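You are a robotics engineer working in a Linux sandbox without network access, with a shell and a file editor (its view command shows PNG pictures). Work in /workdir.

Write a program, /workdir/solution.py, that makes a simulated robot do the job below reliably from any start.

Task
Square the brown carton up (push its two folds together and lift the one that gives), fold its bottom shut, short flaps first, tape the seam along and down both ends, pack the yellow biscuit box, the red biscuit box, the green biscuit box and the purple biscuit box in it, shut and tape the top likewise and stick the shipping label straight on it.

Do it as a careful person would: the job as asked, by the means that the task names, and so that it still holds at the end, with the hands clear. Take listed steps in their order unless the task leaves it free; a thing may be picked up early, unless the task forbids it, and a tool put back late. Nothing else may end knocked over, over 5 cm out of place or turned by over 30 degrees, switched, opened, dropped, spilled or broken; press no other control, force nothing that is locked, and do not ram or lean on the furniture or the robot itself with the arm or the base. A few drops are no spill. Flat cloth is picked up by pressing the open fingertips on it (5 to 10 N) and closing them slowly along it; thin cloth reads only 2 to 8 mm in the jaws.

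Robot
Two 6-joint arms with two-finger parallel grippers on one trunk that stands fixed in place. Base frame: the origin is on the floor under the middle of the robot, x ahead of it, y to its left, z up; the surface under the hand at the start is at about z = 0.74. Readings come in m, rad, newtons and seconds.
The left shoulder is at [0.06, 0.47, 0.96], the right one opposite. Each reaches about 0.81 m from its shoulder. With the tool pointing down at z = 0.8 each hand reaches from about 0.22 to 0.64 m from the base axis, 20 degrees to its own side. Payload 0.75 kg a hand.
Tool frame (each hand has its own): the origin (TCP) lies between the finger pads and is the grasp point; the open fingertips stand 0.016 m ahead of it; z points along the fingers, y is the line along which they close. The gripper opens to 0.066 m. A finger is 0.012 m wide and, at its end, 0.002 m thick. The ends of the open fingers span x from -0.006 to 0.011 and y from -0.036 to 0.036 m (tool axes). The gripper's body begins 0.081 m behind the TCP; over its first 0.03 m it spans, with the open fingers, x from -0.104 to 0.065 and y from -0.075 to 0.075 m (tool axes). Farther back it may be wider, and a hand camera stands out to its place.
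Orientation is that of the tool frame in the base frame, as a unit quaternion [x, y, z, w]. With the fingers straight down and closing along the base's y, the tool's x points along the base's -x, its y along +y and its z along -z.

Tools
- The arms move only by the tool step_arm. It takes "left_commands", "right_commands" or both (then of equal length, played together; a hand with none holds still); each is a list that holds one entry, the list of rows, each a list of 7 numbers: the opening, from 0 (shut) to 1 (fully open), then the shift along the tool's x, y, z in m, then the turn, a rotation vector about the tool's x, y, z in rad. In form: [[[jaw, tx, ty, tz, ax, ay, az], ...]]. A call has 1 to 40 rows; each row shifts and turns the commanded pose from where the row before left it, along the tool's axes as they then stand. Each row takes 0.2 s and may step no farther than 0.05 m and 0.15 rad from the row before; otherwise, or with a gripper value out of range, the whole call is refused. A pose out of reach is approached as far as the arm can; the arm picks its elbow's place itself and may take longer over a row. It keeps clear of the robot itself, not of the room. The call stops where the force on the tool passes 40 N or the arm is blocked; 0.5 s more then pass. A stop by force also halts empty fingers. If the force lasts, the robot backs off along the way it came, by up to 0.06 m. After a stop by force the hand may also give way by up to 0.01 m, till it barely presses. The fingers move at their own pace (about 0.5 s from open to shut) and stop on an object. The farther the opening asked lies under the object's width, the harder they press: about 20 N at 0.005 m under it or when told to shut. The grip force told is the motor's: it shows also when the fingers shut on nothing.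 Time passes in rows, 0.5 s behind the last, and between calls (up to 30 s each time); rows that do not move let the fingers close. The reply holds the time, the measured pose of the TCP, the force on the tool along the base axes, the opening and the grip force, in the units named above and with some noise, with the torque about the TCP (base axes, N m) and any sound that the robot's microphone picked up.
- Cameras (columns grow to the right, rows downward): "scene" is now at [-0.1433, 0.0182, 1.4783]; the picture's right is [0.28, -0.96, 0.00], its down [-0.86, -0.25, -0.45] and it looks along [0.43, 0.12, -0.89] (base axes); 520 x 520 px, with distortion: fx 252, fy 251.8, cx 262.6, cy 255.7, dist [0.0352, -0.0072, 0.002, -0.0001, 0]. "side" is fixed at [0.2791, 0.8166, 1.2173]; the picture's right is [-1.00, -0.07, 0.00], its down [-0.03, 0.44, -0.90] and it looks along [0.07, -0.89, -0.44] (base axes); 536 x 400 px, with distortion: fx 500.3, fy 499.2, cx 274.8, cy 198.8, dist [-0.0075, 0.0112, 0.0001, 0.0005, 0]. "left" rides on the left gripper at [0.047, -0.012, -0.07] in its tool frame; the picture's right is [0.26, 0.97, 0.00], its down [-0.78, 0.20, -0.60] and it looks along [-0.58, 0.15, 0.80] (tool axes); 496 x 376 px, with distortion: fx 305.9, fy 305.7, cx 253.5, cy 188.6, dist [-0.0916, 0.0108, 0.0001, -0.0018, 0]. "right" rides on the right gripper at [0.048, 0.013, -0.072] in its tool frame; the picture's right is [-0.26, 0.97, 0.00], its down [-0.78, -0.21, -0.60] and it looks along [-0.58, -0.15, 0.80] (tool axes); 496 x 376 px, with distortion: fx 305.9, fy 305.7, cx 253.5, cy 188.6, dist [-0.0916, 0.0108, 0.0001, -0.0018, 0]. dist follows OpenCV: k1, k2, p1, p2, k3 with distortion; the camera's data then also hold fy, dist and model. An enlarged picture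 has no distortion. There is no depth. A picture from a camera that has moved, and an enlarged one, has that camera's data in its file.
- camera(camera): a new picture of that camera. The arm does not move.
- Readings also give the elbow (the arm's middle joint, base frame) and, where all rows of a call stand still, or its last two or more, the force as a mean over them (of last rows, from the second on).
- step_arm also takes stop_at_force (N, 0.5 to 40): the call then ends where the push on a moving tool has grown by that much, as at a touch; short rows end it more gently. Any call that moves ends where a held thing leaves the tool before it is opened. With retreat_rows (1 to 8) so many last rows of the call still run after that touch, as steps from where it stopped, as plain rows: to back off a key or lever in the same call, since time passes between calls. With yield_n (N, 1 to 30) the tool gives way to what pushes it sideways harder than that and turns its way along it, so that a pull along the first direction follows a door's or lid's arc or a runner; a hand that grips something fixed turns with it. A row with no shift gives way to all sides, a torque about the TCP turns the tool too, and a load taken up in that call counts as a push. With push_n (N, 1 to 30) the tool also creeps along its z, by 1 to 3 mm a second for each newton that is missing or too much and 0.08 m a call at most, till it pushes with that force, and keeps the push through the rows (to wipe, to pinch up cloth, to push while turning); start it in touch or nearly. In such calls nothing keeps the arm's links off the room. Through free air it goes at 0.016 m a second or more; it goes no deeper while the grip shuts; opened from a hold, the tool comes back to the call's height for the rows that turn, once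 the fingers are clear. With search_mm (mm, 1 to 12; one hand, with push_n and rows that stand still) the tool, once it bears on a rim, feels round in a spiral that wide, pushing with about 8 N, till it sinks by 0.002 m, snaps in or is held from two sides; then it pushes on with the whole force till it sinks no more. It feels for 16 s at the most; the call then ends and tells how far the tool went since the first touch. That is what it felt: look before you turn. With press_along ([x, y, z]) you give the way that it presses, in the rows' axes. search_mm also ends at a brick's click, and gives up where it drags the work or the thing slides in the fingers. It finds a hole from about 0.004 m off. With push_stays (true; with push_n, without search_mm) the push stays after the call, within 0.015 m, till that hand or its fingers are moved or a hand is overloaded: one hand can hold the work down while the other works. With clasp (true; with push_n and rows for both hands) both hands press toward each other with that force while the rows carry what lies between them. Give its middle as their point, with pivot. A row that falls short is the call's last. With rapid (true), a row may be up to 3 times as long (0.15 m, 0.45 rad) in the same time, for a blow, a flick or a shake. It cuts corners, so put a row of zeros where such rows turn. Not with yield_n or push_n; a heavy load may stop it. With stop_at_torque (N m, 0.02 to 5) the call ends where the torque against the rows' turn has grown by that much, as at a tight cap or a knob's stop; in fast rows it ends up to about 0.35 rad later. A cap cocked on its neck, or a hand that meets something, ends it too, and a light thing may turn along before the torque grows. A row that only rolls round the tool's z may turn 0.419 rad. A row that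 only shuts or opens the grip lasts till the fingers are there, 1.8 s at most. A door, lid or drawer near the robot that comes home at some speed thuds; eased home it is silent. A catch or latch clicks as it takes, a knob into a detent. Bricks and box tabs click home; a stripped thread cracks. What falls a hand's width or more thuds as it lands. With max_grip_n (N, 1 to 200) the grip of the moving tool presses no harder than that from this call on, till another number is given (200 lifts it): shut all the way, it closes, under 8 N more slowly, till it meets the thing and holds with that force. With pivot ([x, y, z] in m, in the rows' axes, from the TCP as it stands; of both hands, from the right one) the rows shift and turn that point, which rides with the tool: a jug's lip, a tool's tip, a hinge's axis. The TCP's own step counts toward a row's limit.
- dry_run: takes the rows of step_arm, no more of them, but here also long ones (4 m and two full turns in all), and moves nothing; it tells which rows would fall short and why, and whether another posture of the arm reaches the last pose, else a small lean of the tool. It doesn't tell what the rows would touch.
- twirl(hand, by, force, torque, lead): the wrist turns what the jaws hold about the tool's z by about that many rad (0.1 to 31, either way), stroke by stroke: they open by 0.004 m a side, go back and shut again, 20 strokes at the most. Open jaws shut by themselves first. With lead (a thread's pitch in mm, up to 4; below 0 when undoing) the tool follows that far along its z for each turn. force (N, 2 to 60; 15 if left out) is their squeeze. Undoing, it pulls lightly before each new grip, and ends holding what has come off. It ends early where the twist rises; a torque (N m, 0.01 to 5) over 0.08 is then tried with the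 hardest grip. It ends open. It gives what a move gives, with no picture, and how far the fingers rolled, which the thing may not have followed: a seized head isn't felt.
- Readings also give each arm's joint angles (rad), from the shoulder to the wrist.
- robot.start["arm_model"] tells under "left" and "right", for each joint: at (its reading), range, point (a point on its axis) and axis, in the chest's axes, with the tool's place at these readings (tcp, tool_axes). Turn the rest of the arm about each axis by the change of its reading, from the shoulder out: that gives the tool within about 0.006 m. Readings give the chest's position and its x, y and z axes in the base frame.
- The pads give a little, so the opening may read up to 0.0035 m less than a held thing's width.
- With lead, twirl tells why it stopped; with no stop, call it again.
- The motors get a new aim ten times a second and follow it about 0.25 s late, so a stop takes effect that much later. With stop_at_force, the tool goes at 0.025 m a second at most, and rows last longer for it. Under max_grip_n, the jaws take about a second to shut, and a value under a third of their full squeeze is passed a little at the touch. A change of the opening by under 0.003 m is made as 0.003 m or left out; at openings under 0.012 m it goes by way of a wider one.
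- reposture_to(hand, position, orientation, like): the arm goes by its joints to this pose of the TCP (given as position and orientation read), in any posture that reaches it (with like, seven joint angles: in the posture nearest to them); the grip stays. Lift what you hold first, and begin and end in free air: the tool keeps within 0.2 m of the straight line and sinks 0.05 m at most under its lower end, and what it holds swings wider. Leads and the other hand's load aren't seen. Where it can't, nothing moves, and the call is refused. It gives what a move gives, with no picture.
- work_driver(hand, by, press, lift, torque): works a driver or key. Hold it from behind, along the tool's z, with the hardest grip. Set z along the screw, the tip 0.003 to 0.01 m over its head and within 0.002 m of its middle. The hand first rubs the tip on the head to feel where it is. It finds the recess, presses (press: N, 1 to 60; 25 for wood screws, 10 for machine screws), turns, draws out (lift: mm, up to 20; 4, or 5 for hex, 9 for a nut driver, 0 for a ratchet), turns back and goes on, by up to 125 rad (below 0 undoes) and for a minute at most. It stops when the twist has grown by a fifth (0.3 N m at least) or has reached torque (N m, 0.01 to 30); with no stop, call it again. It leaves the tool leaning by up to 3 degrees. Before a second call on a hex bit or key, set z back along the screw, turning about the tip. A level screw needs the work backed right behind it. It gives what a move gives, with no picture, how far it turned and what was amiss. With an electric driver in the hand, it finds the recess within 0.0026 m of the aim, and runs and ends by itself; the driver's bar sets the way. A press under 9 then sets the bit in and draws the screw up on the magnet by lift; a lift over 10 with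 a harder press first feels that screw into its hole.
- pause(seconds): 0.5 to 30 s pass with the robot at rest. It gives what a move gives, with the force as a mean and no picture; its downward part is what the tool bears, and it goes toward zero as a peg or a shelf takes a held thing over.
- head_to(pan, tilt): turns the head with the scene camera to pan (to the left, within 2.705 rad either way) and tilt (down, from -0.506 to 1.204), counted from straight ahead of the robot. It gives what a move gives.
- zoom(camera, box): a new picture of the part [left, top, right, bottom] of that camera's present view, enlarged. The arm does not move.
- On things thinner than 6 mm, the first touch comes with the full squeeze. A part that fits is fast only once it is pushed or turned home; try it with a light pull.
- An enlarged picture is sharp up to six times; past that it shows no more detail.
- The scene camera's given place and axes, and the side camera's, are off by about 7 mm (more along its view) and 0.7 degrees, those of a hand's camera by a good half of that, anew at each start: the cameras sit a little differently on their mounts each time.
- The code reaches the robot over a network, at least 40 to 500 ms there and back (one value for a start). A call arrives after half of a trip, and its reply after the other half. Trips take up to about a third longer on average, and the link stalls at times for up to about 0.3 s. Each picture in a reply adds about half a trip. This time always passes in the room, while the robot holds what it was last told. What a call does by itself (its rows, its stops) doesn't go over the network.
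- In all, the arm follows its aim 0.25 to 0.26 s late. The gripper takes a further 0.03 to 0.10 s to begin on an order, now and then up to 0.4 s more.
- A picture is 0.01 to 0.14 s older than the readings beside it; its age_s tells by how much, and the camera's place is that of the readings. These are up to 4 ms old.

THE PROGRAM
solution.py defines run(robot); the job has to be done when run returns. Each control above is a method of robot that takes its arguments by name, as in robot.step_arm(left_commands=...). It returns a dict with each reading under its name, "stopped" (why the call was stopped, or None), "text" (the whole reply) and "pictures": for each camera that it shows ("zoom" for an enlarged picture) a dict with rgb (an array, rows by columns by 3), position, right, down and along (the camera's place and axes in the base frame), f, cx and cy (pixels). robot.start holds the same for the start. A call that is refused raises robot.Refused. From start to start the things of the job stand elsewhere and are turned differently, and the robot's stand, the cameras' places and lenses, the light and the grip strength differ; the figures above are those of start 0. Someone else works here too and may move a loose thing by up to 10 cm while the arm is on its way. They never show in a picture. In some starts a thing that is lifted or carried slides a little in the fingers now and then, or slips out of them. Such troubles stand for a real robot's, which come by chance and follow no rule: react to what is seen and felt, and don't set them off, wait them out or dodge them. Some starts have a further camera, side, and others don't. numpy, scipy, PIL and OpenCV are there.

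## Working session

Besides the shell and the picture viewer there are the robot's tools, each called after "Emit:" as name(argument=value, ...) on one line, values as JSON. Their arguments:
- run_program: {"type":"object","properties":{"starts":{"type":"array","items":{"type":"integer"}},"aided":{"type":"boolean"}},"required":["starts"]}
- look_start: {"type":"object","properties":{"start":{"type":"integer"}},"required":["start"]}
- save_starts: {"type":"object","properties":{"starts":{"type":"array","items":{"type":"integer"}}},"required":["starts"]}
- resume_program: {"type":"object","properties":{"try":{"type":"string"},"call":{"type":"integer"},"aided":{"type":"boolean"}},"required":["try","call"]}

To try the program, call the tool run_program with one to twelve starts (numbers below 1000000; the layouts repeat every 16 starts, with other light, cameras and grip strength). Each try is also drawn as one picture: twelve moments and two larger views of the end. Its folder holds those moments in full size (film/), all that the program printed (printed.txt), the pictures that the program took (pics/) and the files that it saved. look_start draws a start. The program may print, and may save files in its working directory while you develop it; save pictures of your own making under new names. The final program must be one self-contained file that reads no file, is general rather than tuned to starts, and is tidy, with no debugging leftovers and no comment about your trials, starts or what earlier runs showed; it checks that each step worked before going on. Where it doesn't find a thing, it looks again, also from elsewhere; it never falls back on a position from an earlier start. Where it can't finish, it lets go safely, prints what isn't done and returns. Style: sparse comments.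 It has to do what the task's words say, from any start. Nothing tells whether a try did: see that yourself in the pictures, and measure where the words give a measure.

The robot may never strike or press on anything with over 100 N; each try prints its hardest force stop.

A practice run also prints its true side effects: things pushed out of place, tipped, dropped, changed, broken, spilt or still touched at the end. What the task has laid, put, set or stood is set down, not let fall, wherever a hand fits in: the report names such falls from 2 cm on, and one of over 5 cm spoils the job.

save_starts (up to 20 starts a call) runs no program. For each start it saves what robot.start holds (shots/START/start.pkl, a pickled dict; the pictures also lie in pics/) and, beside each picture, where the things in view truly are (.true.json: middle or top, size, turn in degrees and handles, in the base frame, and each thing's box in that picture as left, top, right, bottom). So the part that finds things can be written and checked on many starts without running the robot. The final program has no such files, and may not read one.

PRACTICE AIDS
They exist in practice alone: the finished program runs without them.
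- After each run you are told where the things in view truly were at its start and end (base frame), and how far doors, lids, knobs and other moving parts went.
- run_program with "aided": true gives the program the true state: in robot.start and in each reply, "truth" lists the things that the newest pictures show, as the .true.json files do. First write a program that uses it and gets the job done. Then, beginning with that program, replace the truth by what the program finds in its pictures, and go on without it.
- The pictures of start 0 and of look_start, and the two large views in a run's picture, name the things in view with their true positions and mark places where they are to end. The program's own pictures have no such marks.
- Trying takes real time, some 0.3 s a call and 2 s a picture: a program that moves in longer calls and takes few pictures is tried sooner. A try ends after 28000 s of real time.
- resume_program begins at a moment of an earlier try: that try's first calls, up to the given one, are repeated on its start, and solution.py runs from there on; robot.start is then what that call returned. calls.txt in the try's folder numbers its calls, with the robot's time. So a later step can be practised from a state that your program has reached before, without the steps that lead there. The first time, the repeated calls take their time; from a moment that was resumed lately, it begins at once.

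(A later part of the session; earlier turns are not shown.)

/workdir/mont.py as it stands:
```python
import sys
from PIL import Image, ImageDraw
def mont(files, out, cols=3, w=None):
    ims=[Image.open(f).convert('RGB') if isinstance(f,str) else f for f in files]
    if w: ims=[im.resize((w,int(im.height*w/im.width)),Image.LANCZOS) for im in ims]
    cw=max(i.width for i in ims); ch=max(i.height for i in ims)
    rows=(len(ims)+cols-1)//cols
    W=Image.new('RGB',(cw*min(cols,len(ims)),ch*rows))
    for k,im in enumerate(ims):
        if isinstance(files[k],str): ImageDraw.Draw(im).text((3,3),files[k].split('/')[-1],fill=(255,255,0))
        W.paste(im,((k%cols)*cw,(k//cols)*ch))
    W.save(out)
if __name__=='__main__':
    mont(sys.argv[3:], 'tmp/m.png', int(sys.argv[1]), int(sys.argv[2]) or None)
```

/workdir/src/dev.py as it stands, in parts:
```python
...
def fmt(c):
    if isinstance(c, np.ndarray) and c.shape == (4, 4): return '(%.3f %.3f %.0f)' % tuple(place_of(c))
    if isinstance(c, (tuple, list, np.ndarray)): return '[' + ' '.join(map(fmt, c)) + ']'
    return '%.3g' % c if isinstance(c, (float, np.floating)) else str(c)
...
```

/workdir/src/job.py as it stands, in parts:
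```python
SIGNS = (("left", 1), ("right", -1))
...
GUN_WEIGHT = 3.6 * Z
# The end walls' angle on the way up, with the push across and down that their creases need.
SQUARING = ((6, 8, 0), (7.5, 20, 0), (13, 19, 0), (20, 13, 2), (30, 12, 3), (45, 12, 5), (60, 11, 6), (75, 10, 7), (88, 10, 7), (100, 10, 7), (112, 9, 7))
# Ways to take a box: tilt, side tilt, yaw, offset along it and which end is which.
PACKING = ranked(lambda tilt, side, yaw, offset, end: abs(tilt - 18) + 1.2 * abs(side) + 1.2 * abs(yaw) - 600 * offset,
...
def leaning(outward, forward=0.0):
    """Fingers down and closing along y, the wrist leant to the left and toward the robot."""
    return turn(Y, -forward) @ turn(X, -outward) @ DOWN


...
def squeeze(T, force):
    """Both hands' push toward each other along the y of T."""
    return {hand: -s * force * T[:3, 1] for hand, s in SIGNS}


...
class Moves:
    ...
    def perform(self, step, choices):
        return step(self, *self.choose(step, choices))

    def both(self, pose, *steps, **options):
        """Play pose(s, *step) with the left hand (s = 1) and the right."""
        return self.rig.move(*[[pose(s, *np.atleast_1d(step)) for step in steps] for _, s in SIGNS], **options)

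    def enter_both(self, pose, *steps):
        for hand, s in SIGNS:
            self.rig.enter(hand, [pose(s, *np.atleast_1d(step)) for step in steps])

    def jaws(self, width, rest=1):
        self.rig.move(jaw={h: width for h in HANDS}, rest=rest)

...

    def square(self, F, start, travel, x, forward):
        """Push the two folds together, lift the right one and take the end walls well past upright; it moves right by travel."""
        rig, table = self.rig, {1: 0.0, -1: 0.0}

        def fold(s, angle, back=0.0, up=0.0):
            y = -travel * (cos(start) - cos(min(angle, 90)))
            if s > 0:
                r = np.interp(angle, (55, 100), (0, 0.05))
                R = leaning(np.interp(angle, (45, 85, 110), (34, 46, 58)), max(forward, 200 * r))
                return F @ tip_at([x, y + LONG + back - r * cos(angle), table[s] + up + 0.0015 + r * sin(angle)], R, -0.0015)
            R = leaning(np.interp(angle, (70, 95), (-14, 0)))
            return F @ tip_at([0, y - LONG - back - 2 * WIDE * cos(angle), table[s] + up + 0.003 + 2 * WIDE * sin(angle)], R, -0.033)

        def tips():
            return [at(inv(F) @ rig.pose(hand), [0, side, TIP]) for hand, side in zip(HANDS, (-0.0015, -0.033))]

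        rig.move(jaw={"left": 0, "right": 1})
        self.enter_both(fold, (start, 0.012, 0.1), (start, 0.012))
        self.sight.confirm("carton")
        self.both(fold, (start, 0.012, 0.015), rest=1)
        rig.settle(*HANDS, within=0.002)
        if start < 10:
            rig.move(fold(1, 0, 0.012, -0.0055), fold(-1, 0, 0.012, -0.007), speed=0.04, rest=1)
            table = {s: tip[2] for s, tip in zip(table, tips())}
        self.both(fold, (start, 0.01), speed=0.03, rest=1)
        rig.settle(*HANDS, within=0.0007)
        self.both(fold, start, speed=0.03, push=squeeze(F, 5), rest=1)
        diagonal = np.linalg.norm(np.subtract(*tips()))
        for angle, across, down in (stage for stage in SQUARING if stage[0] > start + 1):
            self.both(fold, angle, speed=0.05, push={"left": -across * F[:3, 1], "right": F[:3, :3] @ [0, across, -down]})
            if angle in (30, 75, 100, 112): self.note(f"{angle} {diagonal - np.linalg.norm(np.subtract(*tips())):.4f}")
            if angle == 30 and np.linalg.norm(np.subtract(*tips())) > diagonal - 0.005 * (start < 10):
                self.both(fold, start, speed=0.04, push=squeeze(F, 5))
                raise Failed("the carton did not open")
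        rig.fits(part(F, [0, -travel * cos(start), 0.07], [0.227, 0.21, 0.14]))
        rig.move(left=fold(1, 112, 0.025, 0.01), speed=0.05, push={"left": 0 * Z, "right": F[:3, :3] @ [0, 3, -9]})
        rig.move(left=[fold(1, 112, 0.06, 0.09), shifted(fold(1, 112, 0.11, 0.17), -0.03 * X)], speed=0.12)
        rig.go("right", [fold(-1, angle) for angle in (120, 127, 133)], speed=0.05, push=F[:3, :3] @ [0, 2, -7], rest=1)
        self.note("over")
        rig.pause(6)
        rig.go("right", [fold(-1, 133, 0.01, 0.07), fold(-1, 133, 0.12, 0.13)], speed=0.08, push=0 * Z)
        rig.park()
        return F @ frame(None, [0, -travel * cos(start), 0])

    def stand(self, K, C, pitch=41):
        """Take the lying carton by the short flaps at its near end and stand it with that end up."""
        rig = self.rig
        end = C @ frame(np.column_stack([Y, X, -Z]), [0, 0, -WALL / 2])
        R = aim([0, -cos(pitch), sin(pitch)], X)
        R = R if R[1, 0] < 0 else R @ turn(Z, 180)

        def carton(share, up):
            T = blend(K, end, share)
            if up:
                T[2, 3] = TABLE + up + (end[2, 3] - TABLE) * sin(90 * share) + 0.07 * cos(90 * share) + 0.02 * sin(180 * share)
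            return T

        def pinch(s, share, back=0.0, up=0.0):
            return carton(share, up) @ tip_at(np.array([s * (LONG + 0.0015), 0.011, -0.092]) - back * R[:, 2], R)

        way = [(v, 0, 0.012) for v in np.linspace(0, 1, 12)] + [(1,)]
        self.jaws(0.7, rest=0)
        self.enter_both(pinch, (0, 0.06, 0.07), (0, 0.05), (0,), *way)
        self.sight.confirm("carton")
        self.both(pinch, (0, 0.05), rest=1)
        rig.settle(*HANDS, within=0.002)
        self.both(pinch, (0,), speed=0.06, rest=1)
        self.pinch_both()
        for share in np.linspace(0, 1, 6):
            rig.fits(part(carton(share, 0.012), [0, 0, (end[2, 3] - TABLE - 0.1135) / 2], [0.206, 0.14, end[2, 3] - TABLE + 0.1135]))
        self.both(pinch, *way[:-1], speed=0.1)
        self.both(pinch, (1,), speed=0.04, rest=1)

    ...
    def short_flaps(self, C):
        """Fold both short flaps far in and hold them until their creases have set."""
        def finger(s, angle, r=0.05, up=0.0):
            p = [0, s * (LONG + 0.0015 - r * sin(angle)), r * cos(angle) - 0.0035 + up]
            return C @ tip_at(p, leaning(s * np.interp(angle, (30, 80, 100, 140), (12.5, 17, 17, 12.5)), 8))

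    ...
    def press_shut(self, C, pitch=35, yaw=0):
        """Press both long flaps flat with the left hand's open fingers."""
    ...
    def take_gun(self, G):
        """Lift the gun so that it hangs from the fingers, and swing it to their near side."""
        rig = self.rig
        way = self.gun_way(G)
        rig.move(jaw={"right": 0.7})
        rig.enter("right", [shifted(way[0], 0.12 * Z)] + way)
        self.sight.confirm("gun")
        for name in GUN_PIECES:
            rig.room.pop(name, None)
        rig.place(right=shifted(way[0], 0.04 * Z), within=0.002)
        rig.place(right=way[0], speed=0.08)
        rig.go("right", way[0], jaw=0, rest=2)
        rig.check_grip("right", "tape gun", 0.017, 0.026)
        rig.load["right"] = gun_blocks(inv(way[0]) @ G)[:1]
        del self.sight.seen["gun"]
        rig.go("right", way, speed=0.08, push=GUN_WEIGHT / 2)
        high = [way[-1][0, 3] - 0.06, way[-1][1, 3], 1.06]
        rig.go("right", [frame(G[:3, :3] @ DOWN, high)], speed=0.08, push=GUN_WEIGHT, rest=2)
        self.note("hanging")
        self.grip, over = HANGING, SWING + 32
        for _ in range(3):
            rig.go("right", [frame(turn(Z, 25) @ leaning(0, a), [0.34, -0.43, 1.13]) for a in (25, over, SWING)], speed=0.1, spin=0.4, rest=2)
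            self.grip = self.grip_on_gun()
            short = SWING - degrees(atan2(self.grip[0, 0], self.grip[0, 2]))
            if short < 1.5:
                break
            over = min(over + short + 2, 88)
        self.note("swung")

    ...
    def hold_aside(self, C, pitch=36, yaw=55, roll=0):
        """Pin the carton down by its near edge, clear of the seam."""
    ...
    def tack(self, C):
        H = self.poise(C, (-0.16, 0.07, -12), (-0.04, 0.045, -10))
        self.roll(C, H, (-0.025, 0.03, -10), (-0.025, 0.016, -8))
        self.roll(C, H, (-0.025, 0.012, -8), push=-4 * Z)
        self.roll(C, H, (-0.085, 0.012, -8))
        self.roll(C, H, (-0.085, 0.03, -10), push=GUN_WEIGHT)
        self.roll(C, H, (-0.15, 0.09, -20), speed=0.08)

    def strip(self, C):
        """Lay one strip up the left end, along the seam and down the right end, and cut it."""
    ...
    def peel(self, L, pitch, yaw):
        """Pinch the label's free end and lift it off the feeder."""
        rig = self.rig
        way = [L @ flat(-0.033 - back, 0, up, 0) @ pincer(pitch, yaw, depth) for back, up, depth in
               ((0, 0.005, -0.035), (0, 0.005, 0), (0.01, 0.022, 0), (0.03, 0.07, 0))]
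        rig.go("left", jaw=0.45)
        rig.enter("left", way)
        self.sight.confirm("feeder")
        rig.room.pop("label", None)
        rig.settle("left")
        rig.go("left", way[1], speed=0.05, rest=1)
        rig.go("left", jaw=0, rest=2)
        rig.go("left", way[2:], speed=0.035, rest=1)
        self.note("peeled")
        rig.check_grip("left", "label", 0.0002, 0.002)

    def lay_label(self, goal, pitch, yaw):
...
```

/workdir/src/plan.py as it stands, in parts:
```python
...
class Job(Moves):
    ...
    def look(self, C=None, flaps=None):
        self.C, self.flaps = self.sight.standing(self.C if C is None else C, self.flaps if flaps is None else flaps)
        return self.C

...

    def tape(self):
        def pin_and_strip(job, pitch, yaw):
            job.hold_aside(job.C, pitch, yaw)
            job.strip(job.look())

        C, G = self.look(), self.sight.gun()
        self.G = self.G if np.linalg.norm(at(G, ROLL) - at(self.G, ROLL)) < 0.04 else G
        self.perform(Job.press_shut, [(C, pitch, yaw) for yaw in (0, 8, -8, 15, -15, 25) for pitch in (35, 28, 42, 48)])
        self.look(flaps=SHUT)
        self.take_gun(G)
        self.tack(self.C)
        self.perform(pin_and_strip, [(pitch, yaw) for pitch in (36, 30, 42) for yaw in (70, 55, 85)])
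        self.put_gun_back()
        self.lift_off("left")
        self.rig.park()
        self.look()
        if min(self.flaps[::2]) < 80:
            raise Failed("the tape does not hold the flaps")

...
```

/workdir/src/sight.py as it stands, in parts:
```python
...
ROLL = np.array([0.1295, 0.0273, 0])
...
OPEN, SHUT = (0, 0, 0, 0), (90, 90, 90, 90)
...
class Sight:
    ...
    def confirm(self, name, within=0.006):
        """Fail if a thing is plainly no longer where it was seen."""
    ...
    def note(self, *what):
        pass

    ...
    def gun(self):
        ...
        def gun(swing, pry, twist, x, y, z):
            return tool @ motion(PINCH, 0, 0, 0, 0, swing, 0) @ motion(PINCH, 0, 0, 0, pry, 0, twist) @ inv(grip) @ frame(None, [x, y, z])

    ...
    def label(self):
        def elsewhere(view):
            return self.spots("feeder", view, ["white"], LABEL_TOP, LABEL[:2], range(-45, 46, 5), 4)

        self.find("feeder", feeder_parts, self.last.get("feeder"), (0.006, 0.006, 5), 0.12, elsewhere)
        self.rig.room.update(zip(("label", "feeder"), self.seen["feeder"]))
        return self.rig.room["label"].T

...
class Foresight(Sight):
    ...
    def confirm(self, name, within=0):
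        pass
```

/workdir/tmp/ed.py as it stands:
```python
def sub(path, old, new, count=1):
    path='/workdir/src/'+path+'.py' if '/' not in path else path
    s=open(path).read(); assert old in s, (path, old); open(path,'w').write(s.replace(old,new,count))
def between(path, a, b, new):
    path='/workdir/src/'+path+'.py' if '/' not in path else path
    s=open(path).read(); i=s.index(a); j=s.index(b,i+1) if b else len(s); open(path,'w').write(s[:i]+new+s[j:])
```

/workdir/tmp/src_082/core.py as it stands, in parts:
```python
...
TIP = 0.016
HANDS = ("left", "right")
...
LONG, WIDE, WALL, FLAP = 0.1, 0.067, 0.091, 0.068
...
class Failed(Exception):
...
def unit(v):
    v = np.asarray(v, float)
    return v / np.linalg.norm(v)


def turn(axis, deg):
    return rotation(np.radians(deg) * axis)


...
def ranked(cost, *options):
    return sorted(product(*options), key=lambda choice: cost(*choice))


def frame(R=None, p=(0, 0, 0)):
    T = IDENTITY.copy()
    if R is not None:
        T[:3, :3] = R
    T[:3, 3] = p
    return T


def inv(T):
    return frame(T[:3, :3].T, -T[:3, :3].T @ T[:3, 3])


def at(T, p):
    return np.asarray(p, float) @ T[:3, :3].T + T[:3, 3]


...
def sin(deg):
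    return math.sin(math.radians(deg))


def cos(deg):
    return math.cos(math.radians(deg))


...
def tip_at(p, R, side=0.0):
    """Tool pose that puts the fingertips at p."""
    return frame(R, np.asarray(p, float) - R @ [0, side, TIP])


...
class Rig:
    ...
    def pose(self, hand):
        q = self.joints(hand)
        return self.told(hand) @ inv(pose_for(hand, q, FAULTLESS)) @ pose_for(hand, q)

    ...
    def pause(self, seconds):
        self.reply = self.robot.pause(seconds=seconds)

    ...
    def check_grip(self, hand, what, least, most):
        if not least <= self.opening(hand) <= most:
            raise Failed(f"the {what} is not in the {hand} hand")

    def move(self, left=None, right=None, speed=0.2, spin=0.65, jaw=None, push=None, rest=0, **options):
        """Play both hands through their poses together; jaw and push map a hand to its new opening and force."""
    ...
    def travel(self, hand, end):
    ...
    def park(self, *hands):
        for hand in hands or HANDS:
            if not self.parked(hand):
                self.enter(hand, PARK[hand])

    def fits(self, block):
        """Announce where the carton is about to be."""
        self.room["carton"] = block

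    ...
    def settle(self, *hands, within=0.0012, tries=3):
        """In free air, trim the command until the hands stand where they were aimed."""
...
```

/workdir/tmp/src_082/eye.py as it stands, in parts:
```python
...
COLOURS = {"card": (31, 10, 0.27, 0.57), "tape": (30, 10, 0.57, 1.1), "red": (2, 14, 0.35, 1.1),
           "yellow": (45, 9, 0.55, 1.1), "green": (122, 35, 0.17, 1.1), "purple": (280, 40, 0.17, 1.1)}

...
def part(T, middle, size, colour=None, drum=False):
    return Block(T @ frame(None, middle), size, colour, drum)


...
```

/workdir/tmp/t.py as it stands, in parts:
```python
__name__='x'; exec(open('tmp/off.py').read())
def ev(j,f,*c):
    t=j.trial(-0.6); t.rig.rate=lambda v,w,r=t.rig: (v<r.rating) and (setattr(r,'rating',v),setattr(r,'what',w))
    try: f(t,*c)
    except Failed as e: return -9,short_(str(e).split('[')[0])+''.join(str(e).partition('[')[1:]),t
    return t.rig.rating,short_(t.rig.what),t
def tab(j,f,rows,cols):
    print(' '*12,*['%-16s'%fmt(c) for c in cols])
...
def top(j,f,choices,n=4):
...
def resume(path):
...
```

```bash
cd /workdir && ./L 084_start[37] "see board\|rated rehearse\|  [0-9]* (.*): lag\|see carton.* 0\.[678][0-9] ?\|## step [0-2]"; grep "^  1[67][0-9] \(30\|75\|100\|112\)" runs/084_start12/log.txt
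```

```text
=== 084_start3
  12 see gun [0.421 -0.317 -0.348] 0.69 
  103 see gun [0.421 -0.317 -0.337] 0.69 
  134 30 0.0106: lag [-0 -2 -0] [-1 -0 1] o 0.0 65.9 0.317 -0.009 4 th29 
  138 75 0.0903: lag [0 2 -1] [-0 -9 -5] o 0.0 65.9 0.320 -0.073 6 th89 tilt7 z0.822 
  141 100 0.1393: lag [4 4 4] [3 -15 -17] o 0.0 64.7 0.319 -0.082 7 th117 tilt14 z0.833 
  143 112 0.1530: lag [-2 2 -2] [-1 -12 -22] o 0.0 64.4 0.323 -0.070 7 th123 tilt14 z0.833 
!! 146 step_arm stopped in row 5 (right hand): the force on the tool passed its limit at 50 N (the readings are from 
!! TROUBLE 146 stopped in row 5 (right hand): the force on the tool passed its limit at 50 N (the readings are from after the ['square_up', 'open_up', 'square']
   150 heard: thud
  156 see confirm red [-0.000447 -3.19e-05 0.0076] 0.31 118 
  157 see confirm green [-0.000379 -0.000462 0.262] 0.20 114 
  158 see green [0.515 -0.106 1.23 0] 0.20 err [0 -1] 0
  160 see green [0.536 -0.02 0 0] 0.00 err [21 85] -1
  164 see green [0.516 -0.106 1.18 0] 0.43 err [1 -1] 0
  170 see carton [0.33 0.00639 9.84 3.93] 0.18 ?
  rated square 0.70 [(0.317 0.001 12) 67.6 0.09 0 0]
  185 75 0.0226: lag [3 2 -1] [4 -10 -7] o 0.0 65.9 0.319 -0.019 12 th84 
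  188 100 0.0830: lag [4 8 -3] [13 -9 3] o 0.0 65.9 0.320 -0.063 11 th116 
  190 112 0.0986: lag [1 7 -5] [11 -8 3] o 0.0 65.9 0.320 -0.055 10 th120 
  194 over: lag [3 -2 4] [-0 0 -3] o 0.0 65.5 0.328 -0.053 9 th135 
  rated stand 0.40 [(0.290 -0.010 0) 35]
  215 pinched: lag [0 0 -0] [-2 -3 -2] o 2.3 2.3 0.337 -0.049 10 th90 
## step 3 folding the bottom try 0 call 223 t=354 real=303
  236 short over: lag [1 10 -9] [-1 -8 -6] o 0.0 0.0 0.284 -0.013 0 th89 fb-5 lb141 rb142
  253 pinched: lag [1 2 -2] [-1 -2 1] o 2.3 2.3 0.285 -0.016 -0 th89 lb86 rb86
  256 slid: lag [1 1 -3] [1 -2 0] o 2.3 2.3 0.349 -0.025 20 th88 lb86 rb85
  258 bent: lag [2 3 -13] [-6 -2 -10] o 7.0 6.6 0.350 -0.026 20 th88 bb70 fb70 rb91
## step 4 taping the bottom try 0 call 267 t=514 real=401
!! TROUBLE 271 no room: the two arms ['make_room', 'tape', 'tack', 'poise', 'inspect', 'rate']
## step 4 taping the bottom try 1 call 279 t=525 real=409
!! TROUBLE 283 no room: the two arms ['make_room', 'tape', 'tack', 'poise', 'inspect', 'rate']
## step 4 taping the bottom try 2 call 291 t=536 real=417
!! CRASH SystemError('stop') [('carry_out', 1989), ('job_note', 2099)]
=== 084_start7
  148 30 0.0092: lag [-1 -1 -1] [-1 0 -0] o 0.0 65.9 0.332 -0.020 -1 th29 
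  152 75 0.0809: lag [-0 -4 3] [2 -8 -4] o 0.0 65.9 0.324 -0.077 2 th85 tilt6 z0.821 
  155 100 0.1345: lag [2 -1 8] [6 -16 -12] o 0.0 64.7 0.322 -0.097 4 th118 tilt12 z0.829 
  157 112 0.1480: lag [2 -1 6] [2 -9 -8] o 0.0 64.4 0.329 -0.111 4 th135 tilt13 z0.823 
  161 over: lag [0 -2 -1] [0 0 -0] o 0.0 65.1 0.334 -0.102 4 th135 
  rated stand 0.88 [(0.290 -0.010 0) 35]
  182 pinched: lag [-1 1 -0] [0 1 -0] o 2.3 2.3 0.340 -0.101 4 th90 
## step 3 folding the bottom try 0 call 190 t=348 real=270
  203 short over: lag [4 19 -28] [-8 -7 -15] o 0.0 0.0 0.291 -0.009 -3 th88 fb4 lb116 rb134
  220 short over: lag [5 18 -25] [-9 -5 -9] o 0.0 0.0 0.285 -0.012 -9 th90 fb8 lb118 rb141
  236 short over: lag [4 17 -23] [-4 -17 -23] o 0.0 0.0 0.286 -0.014 -11 th91 fb13 lb121 rb121
!! TROUBLE 243 the short flaps spring back ['fold']
## step 3 folding the bottom try 1 call 251 t=614 real=426
  263 short over: lag [1 15 -23] [-5 -16 -23] o 0.0 0.0 0.292 -0.016 -10 th88 fb13 lb122 rb122
  278 pinched: lag [0 1 1] [-2 -1 -0] o 2.3 2.3 0.297 -0.015 -9 th88 lb74 rb85
  281 slid: lag [0 1 1] [0 0 0] o 2.3 2.3 0.349 -0.025 20 th87 lb74 rb85
!! 283 step_arm stopped in row 26 (right hand): the arm was blocked (hand on something outside); the commanded pose  
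!! TROUBLE 283 stopped in row 26 (right hand): the arm was blocked (hand on something outside); the commanded pose is now the ['fold', 'fold_long', 'long_flaps']
?? 291 ["right hand out of reach, approached as far as the arm can: row 13 (row 13: the arm can't take that pose from this posture; short by 0.015 m and 0.07 rad)"]
## step 3 folding the bottom try 2 call 292 t=756 real=504
!! CRASH SystemError('stop') [('carry_out', 1989), ('job_note', 2099)]
  168 30 0.0102: lag [1 -0 1] [1 -2 -1] o 0.0 65.9 0.330 0.086 2 th29 
  172 75 0.0815: lag [0 -1 3] [3 -6 -4] o 0.0 65.9 0.330 0.008 3 th85 tilt7 z0.821 
  175 100 0.1372: lag [4 3 3] [7 -14 -14] o 0.0 65.1 0.329 -0.019 4 th118 tilt12 z0.829 
  177 112 0.1490: lag [4 2 6] [5 -9 -8] o 0.0 65.1 0.334 -0.033 4 th135 tilt13 z0.823 
```

```bash
cd /workdir && grep "see carton" runs/084_start7/log.txt | tail -9 | cut -c1-100; ls runs/084_start7/v02[0-4]*short* runs/084_start12/v04[56]* runs/084_start12/v07[34]* runs/084_start12/v0016* | tr '\n' ' '; python3 mont.py 3 430 runs/084_start7/v0204_short*.jpg runs/084_start7/v0237_short*.jpg runs/084_start3/v0237_short*.jpg runs/084_start12/v045?_confirm_yellow.jpg runs/084_start12/v0457_gr*.jpg runs/084_start12/v0016_yellow.jpg
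```

```text
  190 see carton [0.294 -0.00523 0.975 92.8 0.158 0.472 -1.37 1.36] 0.81 ?
  195 see carton [0.294 -0.00512 0.953 92.8 0.652 0.398 -1.48 1.47] 0.80 ?
  210 see carton [0.291 -0.00994 -4.62 90.7 1.16 80 -0.987 68.9] 0.81 ?
  211 see carton [0.291 -0.00996 -4.77 90.5 0.794 80 -0.676 68.6] 0.82 ?
  227 see carton [0.285 -0.0137 -11.2 89 -0.0258 78.1 0.226 70] 0.87 ?
  228 see carton [0.285 -0.0135 -11.5 88.7 -0.59 77.8 0.85 70.1] 0.87 ?
  243 see carton [0.29 -0.0148 -10.1 91.4 -0.873 81.8 1.11 71.3] 0.85 ?
  256 see carton [0.29 -0.0148 -10.1 91.3 -0.916 80.7 1.08 71.2] 0.85 ?
  270 see carton [0.296 -0.0162 -9.29 92.4 -0.788 79.9 0.547 76.7] 0.86 ?
runs/084_start12/v0016_yellow.jpg runs/084_start12/v0450_confirm_yellow.jpg runs/084_start12/v0457_grippedyel.jpg runs/084_start12/v0458_trouble.jpg runs/084_start12/v0466_carton.jpg runs/084_start12/v0467_yellow.jpg runs/084_start12/v0469_yellow.jpg runs/084_start12/v0730_carton.jpg runs/084_start12/v0731_feeder.jpg runs/084_start12/v0734_confirm_feeder.jpg runs/084_start12/v0741_peeled.jpg runs/084_start12/v0742_trouble.jpg runs/084_start7/v0204_shortover.jpg runs/084_start7/v0221_shortover.jpg runs/084_start7/v0237_shortover.jpg 
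```

View /workdir/tmp/m.png

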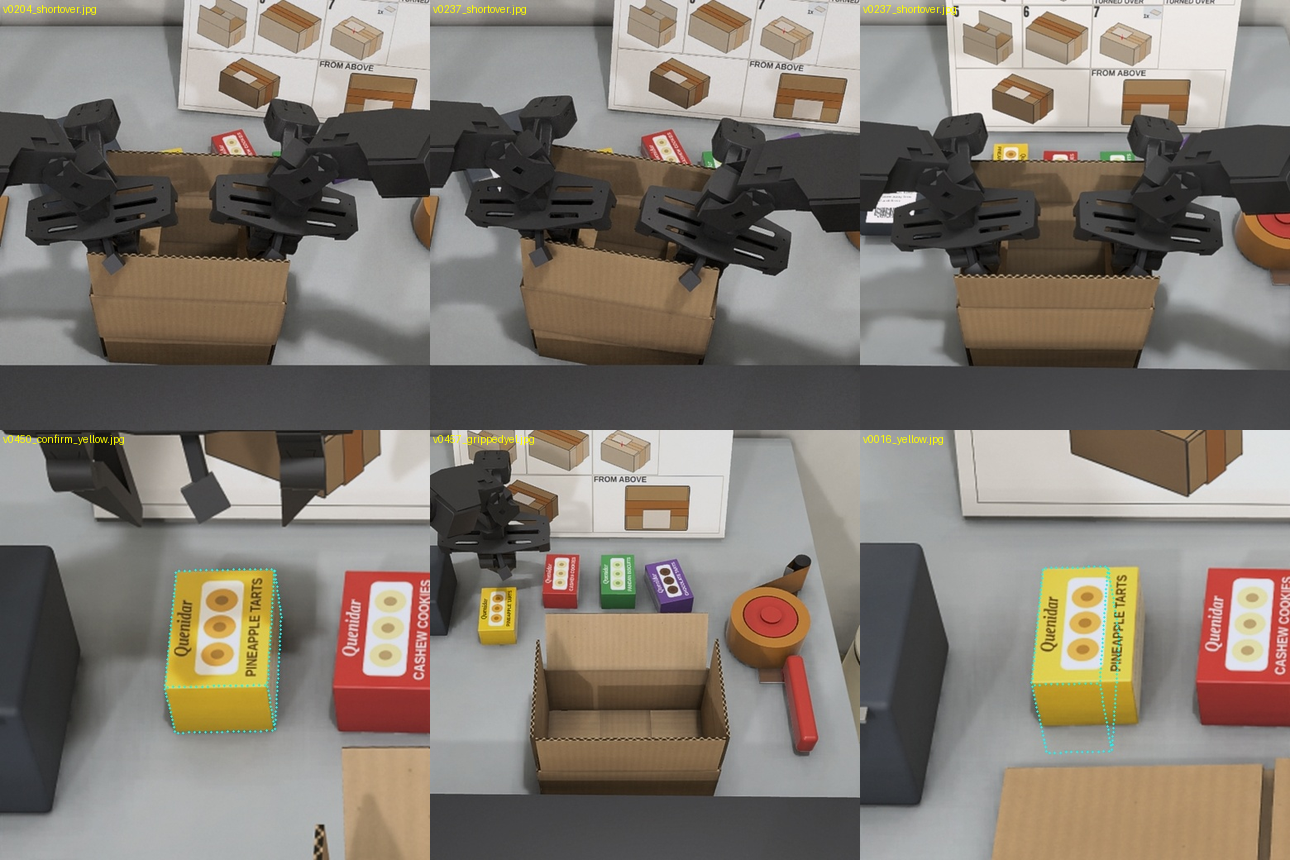

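```bash
cd /workdir && cat > tmp/x.py <<'EOF'
import cv2,glob,numpy as np
for name,h0,w in (('yellow',45,16),('green',122,45),('purple',280,45),('red',0,16)):
  out=[]
  for f in sorted(glob.glob(f'runs/08[234]_start*/v00[0-3]?_{name}.jpg'))[-3:]:
    im=cv2.imread(f)[...,::-1].astype(np.float32)/130; n=len(im); c=im[n//2-60:n//2+60,n//2-45:n//2+45]
    h,s,v=np.moveaxis(cv2.cvtColor(np.ascontiguousarray(c),cv2.COLOR_RGB2HSV),-1,0); d=(h-h0+180)%360-180; m=(abs(d)<w)&(s>0.3)
    out.append(f"{f[5:16]} h{np.percentile(d[m]+h0,[10,50,90]).round()} s{np.percentile(s[m],[10,50,90]).round(2)}")
  print(name,*out,sep='\n  ')
EOF
python3 tmp/x.py; ls runs/084_start12/pics | sed -n '1,30p' | tr '\n' ' '; python3 mont.py 3 400 runs/084_start12/v0734_confirm_feeder.jpg runs/084_start12/v0741_peeled.jpg runs/084_start12/v0730_carton.jpg
```

```text
yellow
  084_start12 h[41. 49. 54.] s[0.51 0.62 0.8 ]
  084_start3/ h[38. 47. 49.] s[0.56 0.71 0.77]
  084_start7/ h[39. 49. 51.] s[0.5  0.65 0.8 ]
green
  083_start7/ h[120. 125. 133.] s[0.34 0.47 0.52]
  084_start3/ h[ 81. 125. 139.] s[0.33 0.48 0.52]
  084_start7/ h[119. 125. 133.] s[0.34 0.47 0.52]
purple
  083_start7/ h[264. 270. 273.] s[0.36 0.45 0.49]
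  084_start3/ h[266. 269. 272.] s[0.39 0.47 0.49]
  084_start7/ h[264. 269. 273.] s[0.36 0.44 0.49]
red
  084_start12 h[1. 3. 5.] s[0.41 0.7  0.72]
  084_start3/ h[0. 2. 4.] s[0.39 0.69 0.72]
  084_start7/ h[0. 3. 5.] s[0.35 0.68 0.72]
000_left.json 000_left.png 000_right.json 000_right.png 000_scene.json 000_scene.png 000_side.json 000_side.png 006_scene.json 006_scene.png 007_zoom.json 007_zoom.png 008_zoom.json 008_zoom.png 009_zoom.json 009_zoom.png 010_zoom.json 010_zoom.png 011_zoom.json 011_zoom.png 012_zoom.json 012_zoom.png 013_zoom.json 013_zoom.png 015_zoom.json 015_zoom.png 016_zoom.json 016_zoom.png 017_zoom.json 017_zoom.png 
```

View /workdir/tmp/m.png

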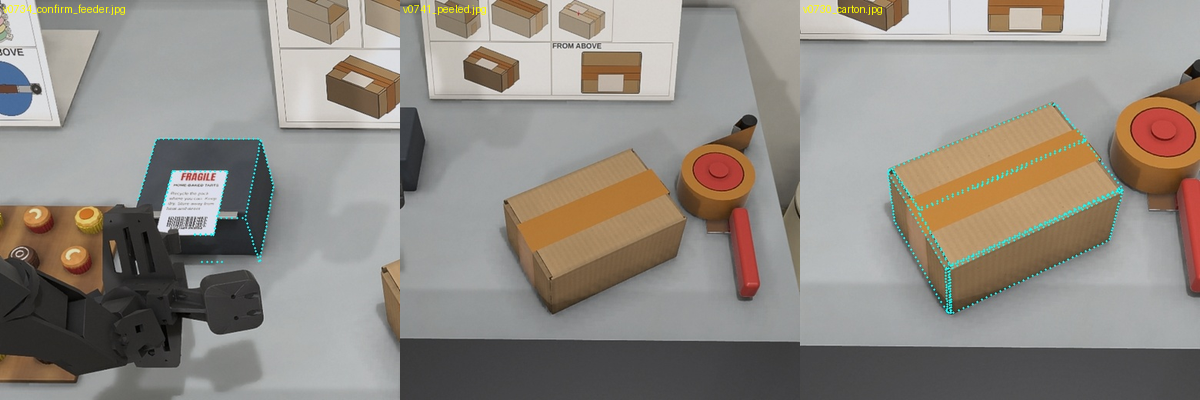

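```bash
cd /workdir
cat > tmp/e1.py <<'EOF'
exec(open('tmp/ed.py').read())
between('job','    def square(self','    def stand(self','''    def square(self, F, start, travel, x, forward):
        """Push the two folds together, lift the right one and take the end walls well past upright; it moves right by travel."""
        rig, table = self.rig, {1: 0.0, -1: 0.0}

        def fold(s, angle, tilt=0.0, back=0.0, up=0.0):
            y, z = s * back - LONG - travel * (cos(start) - cos(min(angle, 90))), table[s] + up + 0.003
            if s > 0:
                R = leaning(max(34, angle - tilt - 45), forward)
                return F @ tip_at([x, y + 2 * LONG * cos(tilt), z + 2 * LONG * sin(tilt) - 0.0015], R, -0.0015)
            return F @ tip_at([0, y - 2 * WIDE * cos(angle - tilt), z + 2 * WIDE * sin(angle - tilt)], leaning(-max(14, tilt + 8)), -0.033)

        def tips():
            return np.array([at(inv(F) @ rig.pose(hand), [0, side, TIP]) for hand, side in zip(HANDS, (-0.0015, -0.033))])

        def press(angle, tilt, force):
            along = F[:3, :3] @ turn(X, tilt) @ unit([0, LONG + WIDE * cos(angle), -WIDE * sin(angle)])
            self.both(fold, (angle, tilt), speed=0.05, push={hand: -s * force * along - Z * (tilt > 0) for hand, s in SIGNS})
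            if angle in (30, 75, 105, 137, 92): self.note(f"{angle}")
            return np.linalg.norm(np.subtract(*tips()))

        rig.move(jaw={"left": 0, "right": 1})
        self.enter_both(fold, (start, 0, 0.012, 0.1), (start, 0, 0.012))
        self.sight.confirm("carton")
        self.both(fold, (start, 0, 0.012, 0.015), rest=1)
        rig.settle(*HANDS, within=0.002)
        if start < 10:
            rig.move(fold(1, 0, 0, 0.012, -0.0055), fold(-1, 0, 0, 0.012, -0.007), speed=0.04, rest=1)
            table = dict(zip(table, tips()[:, 2]))
        self.both(fold, (start, 0, 0.01), speed=0.03, rest=1)
        rig.settle(*HANDS, within=0.0007)
        diagonal = press(start, 0, 5)
        for stage in SQUARING:
            if stage[0] > start + 1 and press(*stage) > diagonal - 0.005 and start < 10 and stage[0] >= 30:
                press(start, 0, 5)
                raise Failed("the carton did not open")
        rig.pause(6)
        for stage in ((120, 21, 4), (105, 10, 2), (92, 2, 0)):
            press(*stage)
        rig.fits(part(F, [0, -travel * cos(start), 0.07], [0.227, 0.21, 0.14]))
        self.both(fold, (92, 2, 0.015, 0.002), speed=0.04, push=squeeze(F, 0))
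        self.both(fold, (92, 2, 0.04, 0.05), speed=0.1)
        rig.park()
        return F @ frame(None, [0, -travel * cos(start), 0])

''')
between('job',"# The end walls' angle",'# Ways to take','''# The end walls' angle, the tilt that keeps the left one off the hand, and the squeeze that the creases need.
SQUARING = ((6, 0, 8), (7.5, 0, 20), (13, 0, 19), (20, 0, 13), (30, 0, 12), (45, 0, 11), (60, 0, 9),
            (75, 2, 8), (90, 7, 7), (105, 15, 6.5), (120, 25, 6), (137, 36, 6.5))
''')
sub('job','r=0.05, up=0.0):\n            p = [0, s *','r=0.046, up=0.0):\n            p = [0.013, s *')
sub('eye','"yellow": (45, 9, 0.55, 1.1)','"yellow": (50, 11, 0.47, 1.1)')
sub('job','''            if short < 1.5:
                break
            over = min(over + short + 2, 88)''','''            if short < 2:
                break
            over = min(over + 0.8 * short + 1, 88)''')
sub('job','''        self.note("peeled")
        rig.check_grip("left", "label", 0.0002, 0.002)
''','''        self.note("peeled")
''')
EOF
python3 tmp/e1.py; TO=2 ./O 3 12 0 6; cat > tmp/x.py <<'EOF'
exec(open('tmp/t.py').read())
j=resume('084_start3/cp4.pkl'); print(fmt(j.C), j.rig.arms['right'].q)
def f(t,pitch,yaw):
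    t.press_shut(t.C,pitch,yaw)
def g(t,pitch,yaw):
    t.press_shut(t.C,pitch,yaw); t.take_gun(t.G); t.tack(t.C)
tab(j,f,(28,35,42),(-8,0,8,15)); tab(j,g,(28,35,42),(-8,0,8,15))
EOF
python3 tmp/x.py
```

```text
== 3 square_up 0.69 L/table 18s | bottom_up 1 0s | 
== 12 square_up 1 1s | bottom_up 1 0s | 
== 0 square_up 0.38 L/table red purple 26s | bottom_up 0.88 L/deck purple 1s | 
== 6 square_up 0.38 L/table 10s | bottom_up 0.88 L/deck 1s | 
(0.315 -0.030 25) [-0.229 -0.473  2.026 -0.027  1.588 -0.222]
             -8               0                8                15              
28            1.00             0.70 Ljoints     1.00             1.00           
35            1.00            -9.00 L!followit -9.00 L!followit  1.00           
42            1.00            -9.00 L!followit  0.58 Ljoints     1.00           
             -8               0                8                15              
28            0.71 twoarms     0.70 Ljoints     0.71 twoarms     0.44 twoarms   
35           -0.45 twoarms    -9.00 L!followit -9.00 L!followit -0.52 twoarms   
42           -1.79 twoarms    -9.00 L!followit -1.79 twoarms    -1.82 twoarms   
```

```bash
cd /workdir && cat > tmp/e1.py <<'EOF'
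exec(open('tmp/ed.py').read())
sub('job','(75, 2, 8), (90, 7, 7)','(75, 3, 8), (90, 8, 7)')
sub('job','(105, 10, 2), (92, 2, 0))','(105, 11, 2), (90, 3, 0))'); sub('job','(92, 2, 0.015','(90, 3, 0.015'); sub('job','(92, 2, 0.04','(90, 3, 0.04'); sub('job','137, 92)','137, 90)')
between('plan','    def tape(self)','        self.perform(pin_and_strip','''    def tape(self):
        def press_and_tack(job, pitch, yaw):
            job.press_shut(C, pitch, yaw)
            job.look(flaps=SHUT)
            job.take_gun(G)
            job.tack(job.C)

        def pin_and_strip(job, pitch, yaw):
            job.hold_aside(job.C, pitch, yaw)
            job.strip(job.look())

        C, G = self.look(), self.sight.gun()
        self.G = self.G if np.linalg.norm(at(G, ROLL) - at(self.G, ROLL)) < 0.04 else G
        self.perform(press_and_tack, ranked(lambda pitch, yaw: abs(pitch - 32) + 0.5 * abs(yaw), (35, 28, 42, 23), (0, 8, -8, 15, -15, 25, -25)))
''')
EOF
python3 tmp/e1.py; TO=4 ./O 3 12 0 6 7 1; ./B 'watch=True, tries=2'
```

```text
== 3 square_up 1 2s | bottom_up 1 0s | fold 1 1s | tape 1 0s | 
== 12 square_up 1 1s | bottom_up 1 0s | fold 1 1s | tape 1 0s | 
== 0 square_up 0.71 R/roll red purple 16s | bottom_up 0.88 L/deck purple 1s | fold 1 purple 31s | tape 1 0s | 
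== 6 square_up 0.59 L/label 11s | bottom_up 0.88 R/deck 1s | fold 1 1s | tape 1 1s | 
== 7 square_up 1 3s | bottom_up 1 1s | fold 1 1s | tape 1 1s | 
== 1 square_up 0.98 L/table green 12s | bottom_up 1 0s | fold 1 1s | tape 1 1s | 
```

Emit:
run_program(starts=[7,3,9], aided=true)

```text
start 7: the program ran to its end; ended at 1562 s after 753 calls; force stops 1, the hardest at 43 N; side effects: none; picture: runs/085_start7/film.png
truly, at the start (base frame, m): brown carton middle [0.325, -0.01, 0.742], turned -97.0 degrees; yellow biscuit box middle [0.514, 0.019, 0.756], turned 14.0 degrees; brown carton inside top [0.286, -0.005, 0.811], turned -97.0 degrees; red biscuit box middle [0.551, -0.077, 0.756], turned 19.0 degrees; green biscuit box middle [0.513, -0.158, 0.756], turned 5.0 degrees; purple biscuit box middle [0.552, -0.249, 0.756], turned -69.0 degrees; shipping label middle [0.49, 0.141, 0.815], turned -67.0 degrees; brown carton left wall middle [0.329, 0.022, 0.748], turned to 2.0 degrees (shut 90.0, open 0.0); brown carton left bottom flap middle [0.253, 0.031, 0.748], turned to 0.0 degrees (shut 90.0, open 0.0); brown carton left top flap middle [0.404, 0.013, 0.748], turned to 0.0 degrees (shut 90.0, open 0.0); brown carton front bottom flap middle [0.245, -0.001, 0.742], turned to 0.0 degrees (shut 90.0, open 0.0); brown carton front top flap middle [0.404, -0.02, 0.742], turned to 0.0 degrees (shut 90.0, open 0.0); label feeder middle [0.525, 0.156, 0.777], turned -67.0 degrees; cashew cookie middle [0.341, 0.287, 0.759], turned 4.0 degrees; chocolate tart middle [0.283, 0.287, 0.759], turned -90.0 degrees; cashew cookie middle [0.399, 0.287, 0.759], turned 51.0 degrees
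truly, at the end (base frame, m): brown carton middle [0.429, -0.025, 0.787], turned -62.0 degrees; yellow biscuit box middle [0.382, -0.049, 0.793], turned 24.0 degrees; brown carton inside top [0.368, -0.057, 0.748], turned -62.0 degrees; red biscuit box middle [0.354, 0.012, 0.764], turned 30.0 degrees; green biscuit box middle [0.385, -0.042, 0.76], turned 25.0 degrees; purple biscuit box middle [0.417, -0.102, 0.764], turned -160.0 degrees; shipping label middle [0.335, -0.067, 0.835], turned -152.0 degrees; tiffin handle middle [0.32, 0.545, 0.769], turned -90.0 degrees; black thumb nut middle [0.25, 0.513, 0.749], turned -90.0 degrees; cashew cookie middle [0.283, 0.403, 0.759], turned -90.0 degrees; baked pineapple tart middle [0.341, 0.403, 0.759], turned 51.0 degrees; baked pineapple tart middle [0.283, 0.345, 0.759], turned 4.0 degrees; chocolate tart middle [0.399, 0.403, 0.759], turned 4.0 degrees; chocolate tart middle [0.341, 0.345, 0.759], turned -43.0 degrees; red tape gun middle [0.39, -0.386, 0.769], turned -7.0 degrees; tiffin carrier base middle [0.44, 0.55, 0.803], turned -90.0 degrees
truly, parts that move: brown carton left wall turns from 90 (shut) to 0 (open) degrees: 2 at the start, 2 to 135 on the way, 90.2 at the end; brown carton left bottom flap turns from 90 (shut) to 0 (open) degrees: 0 at the start, -1.6 to 142.8 on the way, 89.7 at the end; brown carton left top flap turns from 90 (shut) to 0 (open) degrees: 0 at the start, -0.2 to 134.6 on the way, 90 at the end; brown carton front bottom flap turns from 90 (shut) to 0 (open) degrees: 0 at the start, -0.3 to 90.4 on the way, 90 at the end; brown carton front top flap turns from 90 (shut) to 0 (open) degrees: 0 at the start, -74.8 to 90.4 on the way, 90 at the end; brown carton back top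 flap turns from 90 (shut) to 0 (open) degrees: 0 at the start, -0.6 to 90.4 on the way, 90.3 at the end; brown carton back wall turns from 90 (shut) to 0 (open) degrees: 178 at the start, 45 to 178 on the way, 89.8 at the end; brown carton back bottom flap turns from 90 (shut) to 0 (open) degrees: 0 at the start, -0.2 to 90.4 on the way, 90 at the end
Done.

start 3: the program ran to its end; ended at 1377 s after 728 calls; force stops 0; side effects: none; picture: runs/085_start3/film.png
truly, at the start (base frame, m): brown carton middle [0.33, 0.002, 0.742], turned -90.0 degrees; yellow biscuit box middle [0.529, 0.051, 0.756], turned -179.0 degrees; brown carton inside top [0.29, 0.002, 0.811], turned -90.0 degrees; red biscuit box middle [0.515, -0.021, 0.756], turned -1.0 degrees; green biscuit box middle [0.515, -0.105, 0.756], turned 1.0 degrees; purple biscuit box middle [0.541, -0.204, 0.756], turned 139.0 degrees; shipping label middle [0.433, 0.2, 0.815], turned -90.0 degrees; brown carton back wall middle [0.33, -0.132, 0.75], turned to 178.0 degrees (shut 90.0, open 0.0); brown carton right wall middle [0.33, -0.165, 0.744], turned to 2.0 degrees (shut 90.0, open 0.0); brown carton back bottom flap middle [0.25, -0.132, 0.75], turned to 0.0 degrees (shut 90.0, open 0.0); brown carton back top flap middle [0.41, -0.132, 0.75], turned to 0.0 degrees (shut 90.0, open 0.0); brown carton right bottom flap middle [0.254, -0.165, 0.744], turned to -0.0 degrees (shut 90.0, open 0.0); brown carton right top flap middle [0.406, -0.165, 0.744], turned to -0.0 degrees (shut 90.0, open 0.0); brown carton left bottom flap middle [0.254, 0.035, 0.748], turned to 0.0 degrees (shut 90.0, open 0.0); brown carton front bottom flap middle [0.25, 0.002, 0.742], turned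 to 0.0 degrees (shut 90.0, open 0.0); red tape gun middle [0.383, -0.327, 0.769], turned 0.0 degrees
truly, at the end (base frame, m): brown carton middle [0.431, -0.006, 0.787], turned -56.0 degrees; yellow biscuit box middle [0.351, 0.024, 0.764], turned -144.0 degrees; brown carton inside top [0.373, -0.045, 0.748], turned -56.0 degrees; red biscuit box middle [0.386, -0.034, 0.793], turned 33.0 degrees; green biscuit box middle [0.387, -0.026, 0.76], turned 33.0 degrees; purple biscuit box middle [0.424, -0.085, 0.764], turned 28.0 degrees; shipping label middle [0.344, -0.061, 0.835], turned -146.0 degrees; cashew cookie middle [0.283, 0.453, 0.759], turned -90.0 degrees; tiffin handle middle [0.32, 0.595, 0.769], turned -90.0 degrees; baked pineapple tart middle [0.341, 0.453, 0.759], turned 51.0 degrees; black thumb nut middle [0.25, 0.563, 0.749], turned -90.0 degrees; baked pineapple tart middle [0.283, 0.395, 0.759], turned 4.0 degrees; chocolate tart middle [0.341, 0.395, 0.759], turned -43.0 degrees; chocolate tart middle [0.399, 0.453, 0.759], turned 4.0 degrees; chocolate tart middle [0.283, 0.337, 0.759], turned -90.0 degrees; chocolate tart middle [0.399, 0.395, 0.759], turned 51.0 degrees
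truly, parts that move: brown carton back wall turns from 90 (shut) to 0 (open) degrees: 178 at the start, 45 to 178 on the way, 89.7 at the end; brown carton right wall turns from 90 (shut) to 0 (open) degrees: 2 at the start, 2 to 135 on the way, 90.3 at the end; brown carton back bottom flap turns from 90 (shut) to 0 (open) degrees: 0 at the start, -1.1 to 90.4 on the way, 90 at the end; brown carton back top flap turns from 90 (shut) to 0 (open) degrees: 0 at the start, -0.4 to 90.4 on the way, 90.3 at the end; brown carton right bottom flap turns from 90 (shut) to 0 (open) degrees: -0 at the start, -0.3 to 141.4 on the way, 89.7 at the end; brown carton right top flap turns from 90 (shut) to 0 (open) degrees: -0 at the start, -1.2 to 134.8 on the way, 90 at the end; brown carton left bottom flap turns from 90 (shut) to 0 (open) degrees: 0 at the start, 0 to 142.7 on the way, 89.7 at the end; brown carton front bottom flap turns from 90 (shut) to 0 (open) degrees: 0 at the start, -0.9 to 90.4 on the way, 90 at the end
Done.

start 9: the program ran to its end; ended at 1422 s after 741 calls; force stops 0; side effects: none; picture: runs/085_start9/film.png
truly, at the start (base frame, m): brown carton middle [0.333, -0.03, 0.742], turned -92.0 degrees; yellow biscuit box middle [0.448, 0.117, 0.756], turned -18.0 degrees; brown carton inside top [0.294, -0.028, 0.811], turned -92.0 degrees; red biscuit box middle [0.585, 0.002, 0.756], turned 97.0 degrees; green biscuit box middle [0.578, -0.109, 0.756], turned 19.0 degrees; purple biscuit box middle [0.591, -0.203, 0.756], turned -3.0 degrees; shipping label middle [0.541, 0.221, 0.815], turned -87.0 degrees; brown carton back wall middle [0.328, -0.165, 0.75], turned to 178.0 degrees (shut 90.0, open 0.0);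 brown carton back top flap middle [0.408, -0.168, 0.75], turned to 0.0 degrees (shut 90.0, open 0.0); brown carton back bottom flap middle [0.248, -0.162, 0.75], turned to 0.0 degrees (shut 90.0, open 0.0); brown carton left wall middle [0.334, 0.003, 0.748], turned to 2.0 degrees (shut 90.0, open 0.0); brown carton front top flap middle [0.413, -0.033, 0.742], turned to 0.0 degrees (shut 90.0, open 0.0); brown carton front bottom flap middle [0.253, -0.027, 0.742], turned to 0.0 degrees (shut 90.0, open 0.0); brown carton left top flap middle [0.411, 0.0, 0.748], turned to 0.0 degrees (shut 90.0, open 0.0); brown carton left bottom flap middle [0.258, 0.006, 0.748], turned to 0.0 degrees (shut 90.0, open 0.0); red tape gun middle [0.446, -0.322, 0.769], turned 4.0 degrees
truly, at the end (base frame, m): brown carton middle [0.43, 0.003, 0.787], turned -61.0 degrees; yellow biscuit box middle [0.383, -0.016, 0.76], turned 27.0 degrees; brown carton inside top [0.369, -0.03, 0.748], turned -61.0 degrees; red biscuit box middle [0.38, -0.018, 0.793], turned -153.0 degrees; green biscuit box middle [0.35, 0.036, 0.764], turned 30.0 degrees; purple biscuit box middle [0.411, -0.077, 0.764], turned 23.0 degrees; shipping label middle [0.339, -0.046, 0.835], turned -151.0 degrees; cashew cookie middle [0.333, 0.453, 0.759], turned -90.0 degrees; black thumb nut middle [0.3, 0.563, 0.749], turned -90.0 degrees; tiffin handle middle [0.37, 0.595, 0.769], turned -90.0 degrees; baked pineapple tart middle [0.333, 0.395, 0.759], turned 4.0 degrees; baked pineapple tart middle [0.391, 0.453, 0.759], turned 51.0 degrees; chocolate tart middle [0.391, 0.395, 0.759], turned -43.0 degrees; chocolate tart middle [0.333, 0.337, 0.759], turned -90.0 degrees; chocolate tart middle [0.449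, 0.453, 0.759], turned 4.0 degrees; cashew cookie middle [0.391, 0.337, 0.759], turned 4.0 degrees
truly, parts that move: brown carton back wall turns from 90 (shut) to 0 (open) degrees: 178 at the start, 45 to 178 on the way, 89.5 at the end; brown carton back top flap turns from 90 (shut) to 0 (open) degrees: 0 at the start, 0 to 90.4 on the way, 90.4 at the end; brown carton back bottom flap turns from 90 (shut) to 0 (open) degrees: 0 at the start, -0.2 to 90.5 on the way, 90 at the end; brown carton left wall turns from 90 (shut) to 0 (open) degrees: 2 at the start, 2 to 135 on the way, 90.5 at the end; brown carton front top flap turns from 90 (shut) to 0 (open) degrees: 0 at the start, -75 to 90.4 on the way, 90 at the end; brown carton front bottom flap turns from 90 (shut) to 0 (open) degrees: 0 at the start, -0.2 to 90.5 on the way, 90 at the end; brown carton left top flap turns from 90 (shut) to 0 (open) degrees: 0 at the start, -0.1 to 134.6 on the way, 90 at the end; brown carton left bottom flap turns from 90 (shut) to 0 (open) degrees: 0 at the start, -0.5 to 142 on the way, 89.7 at the end
Done.
```

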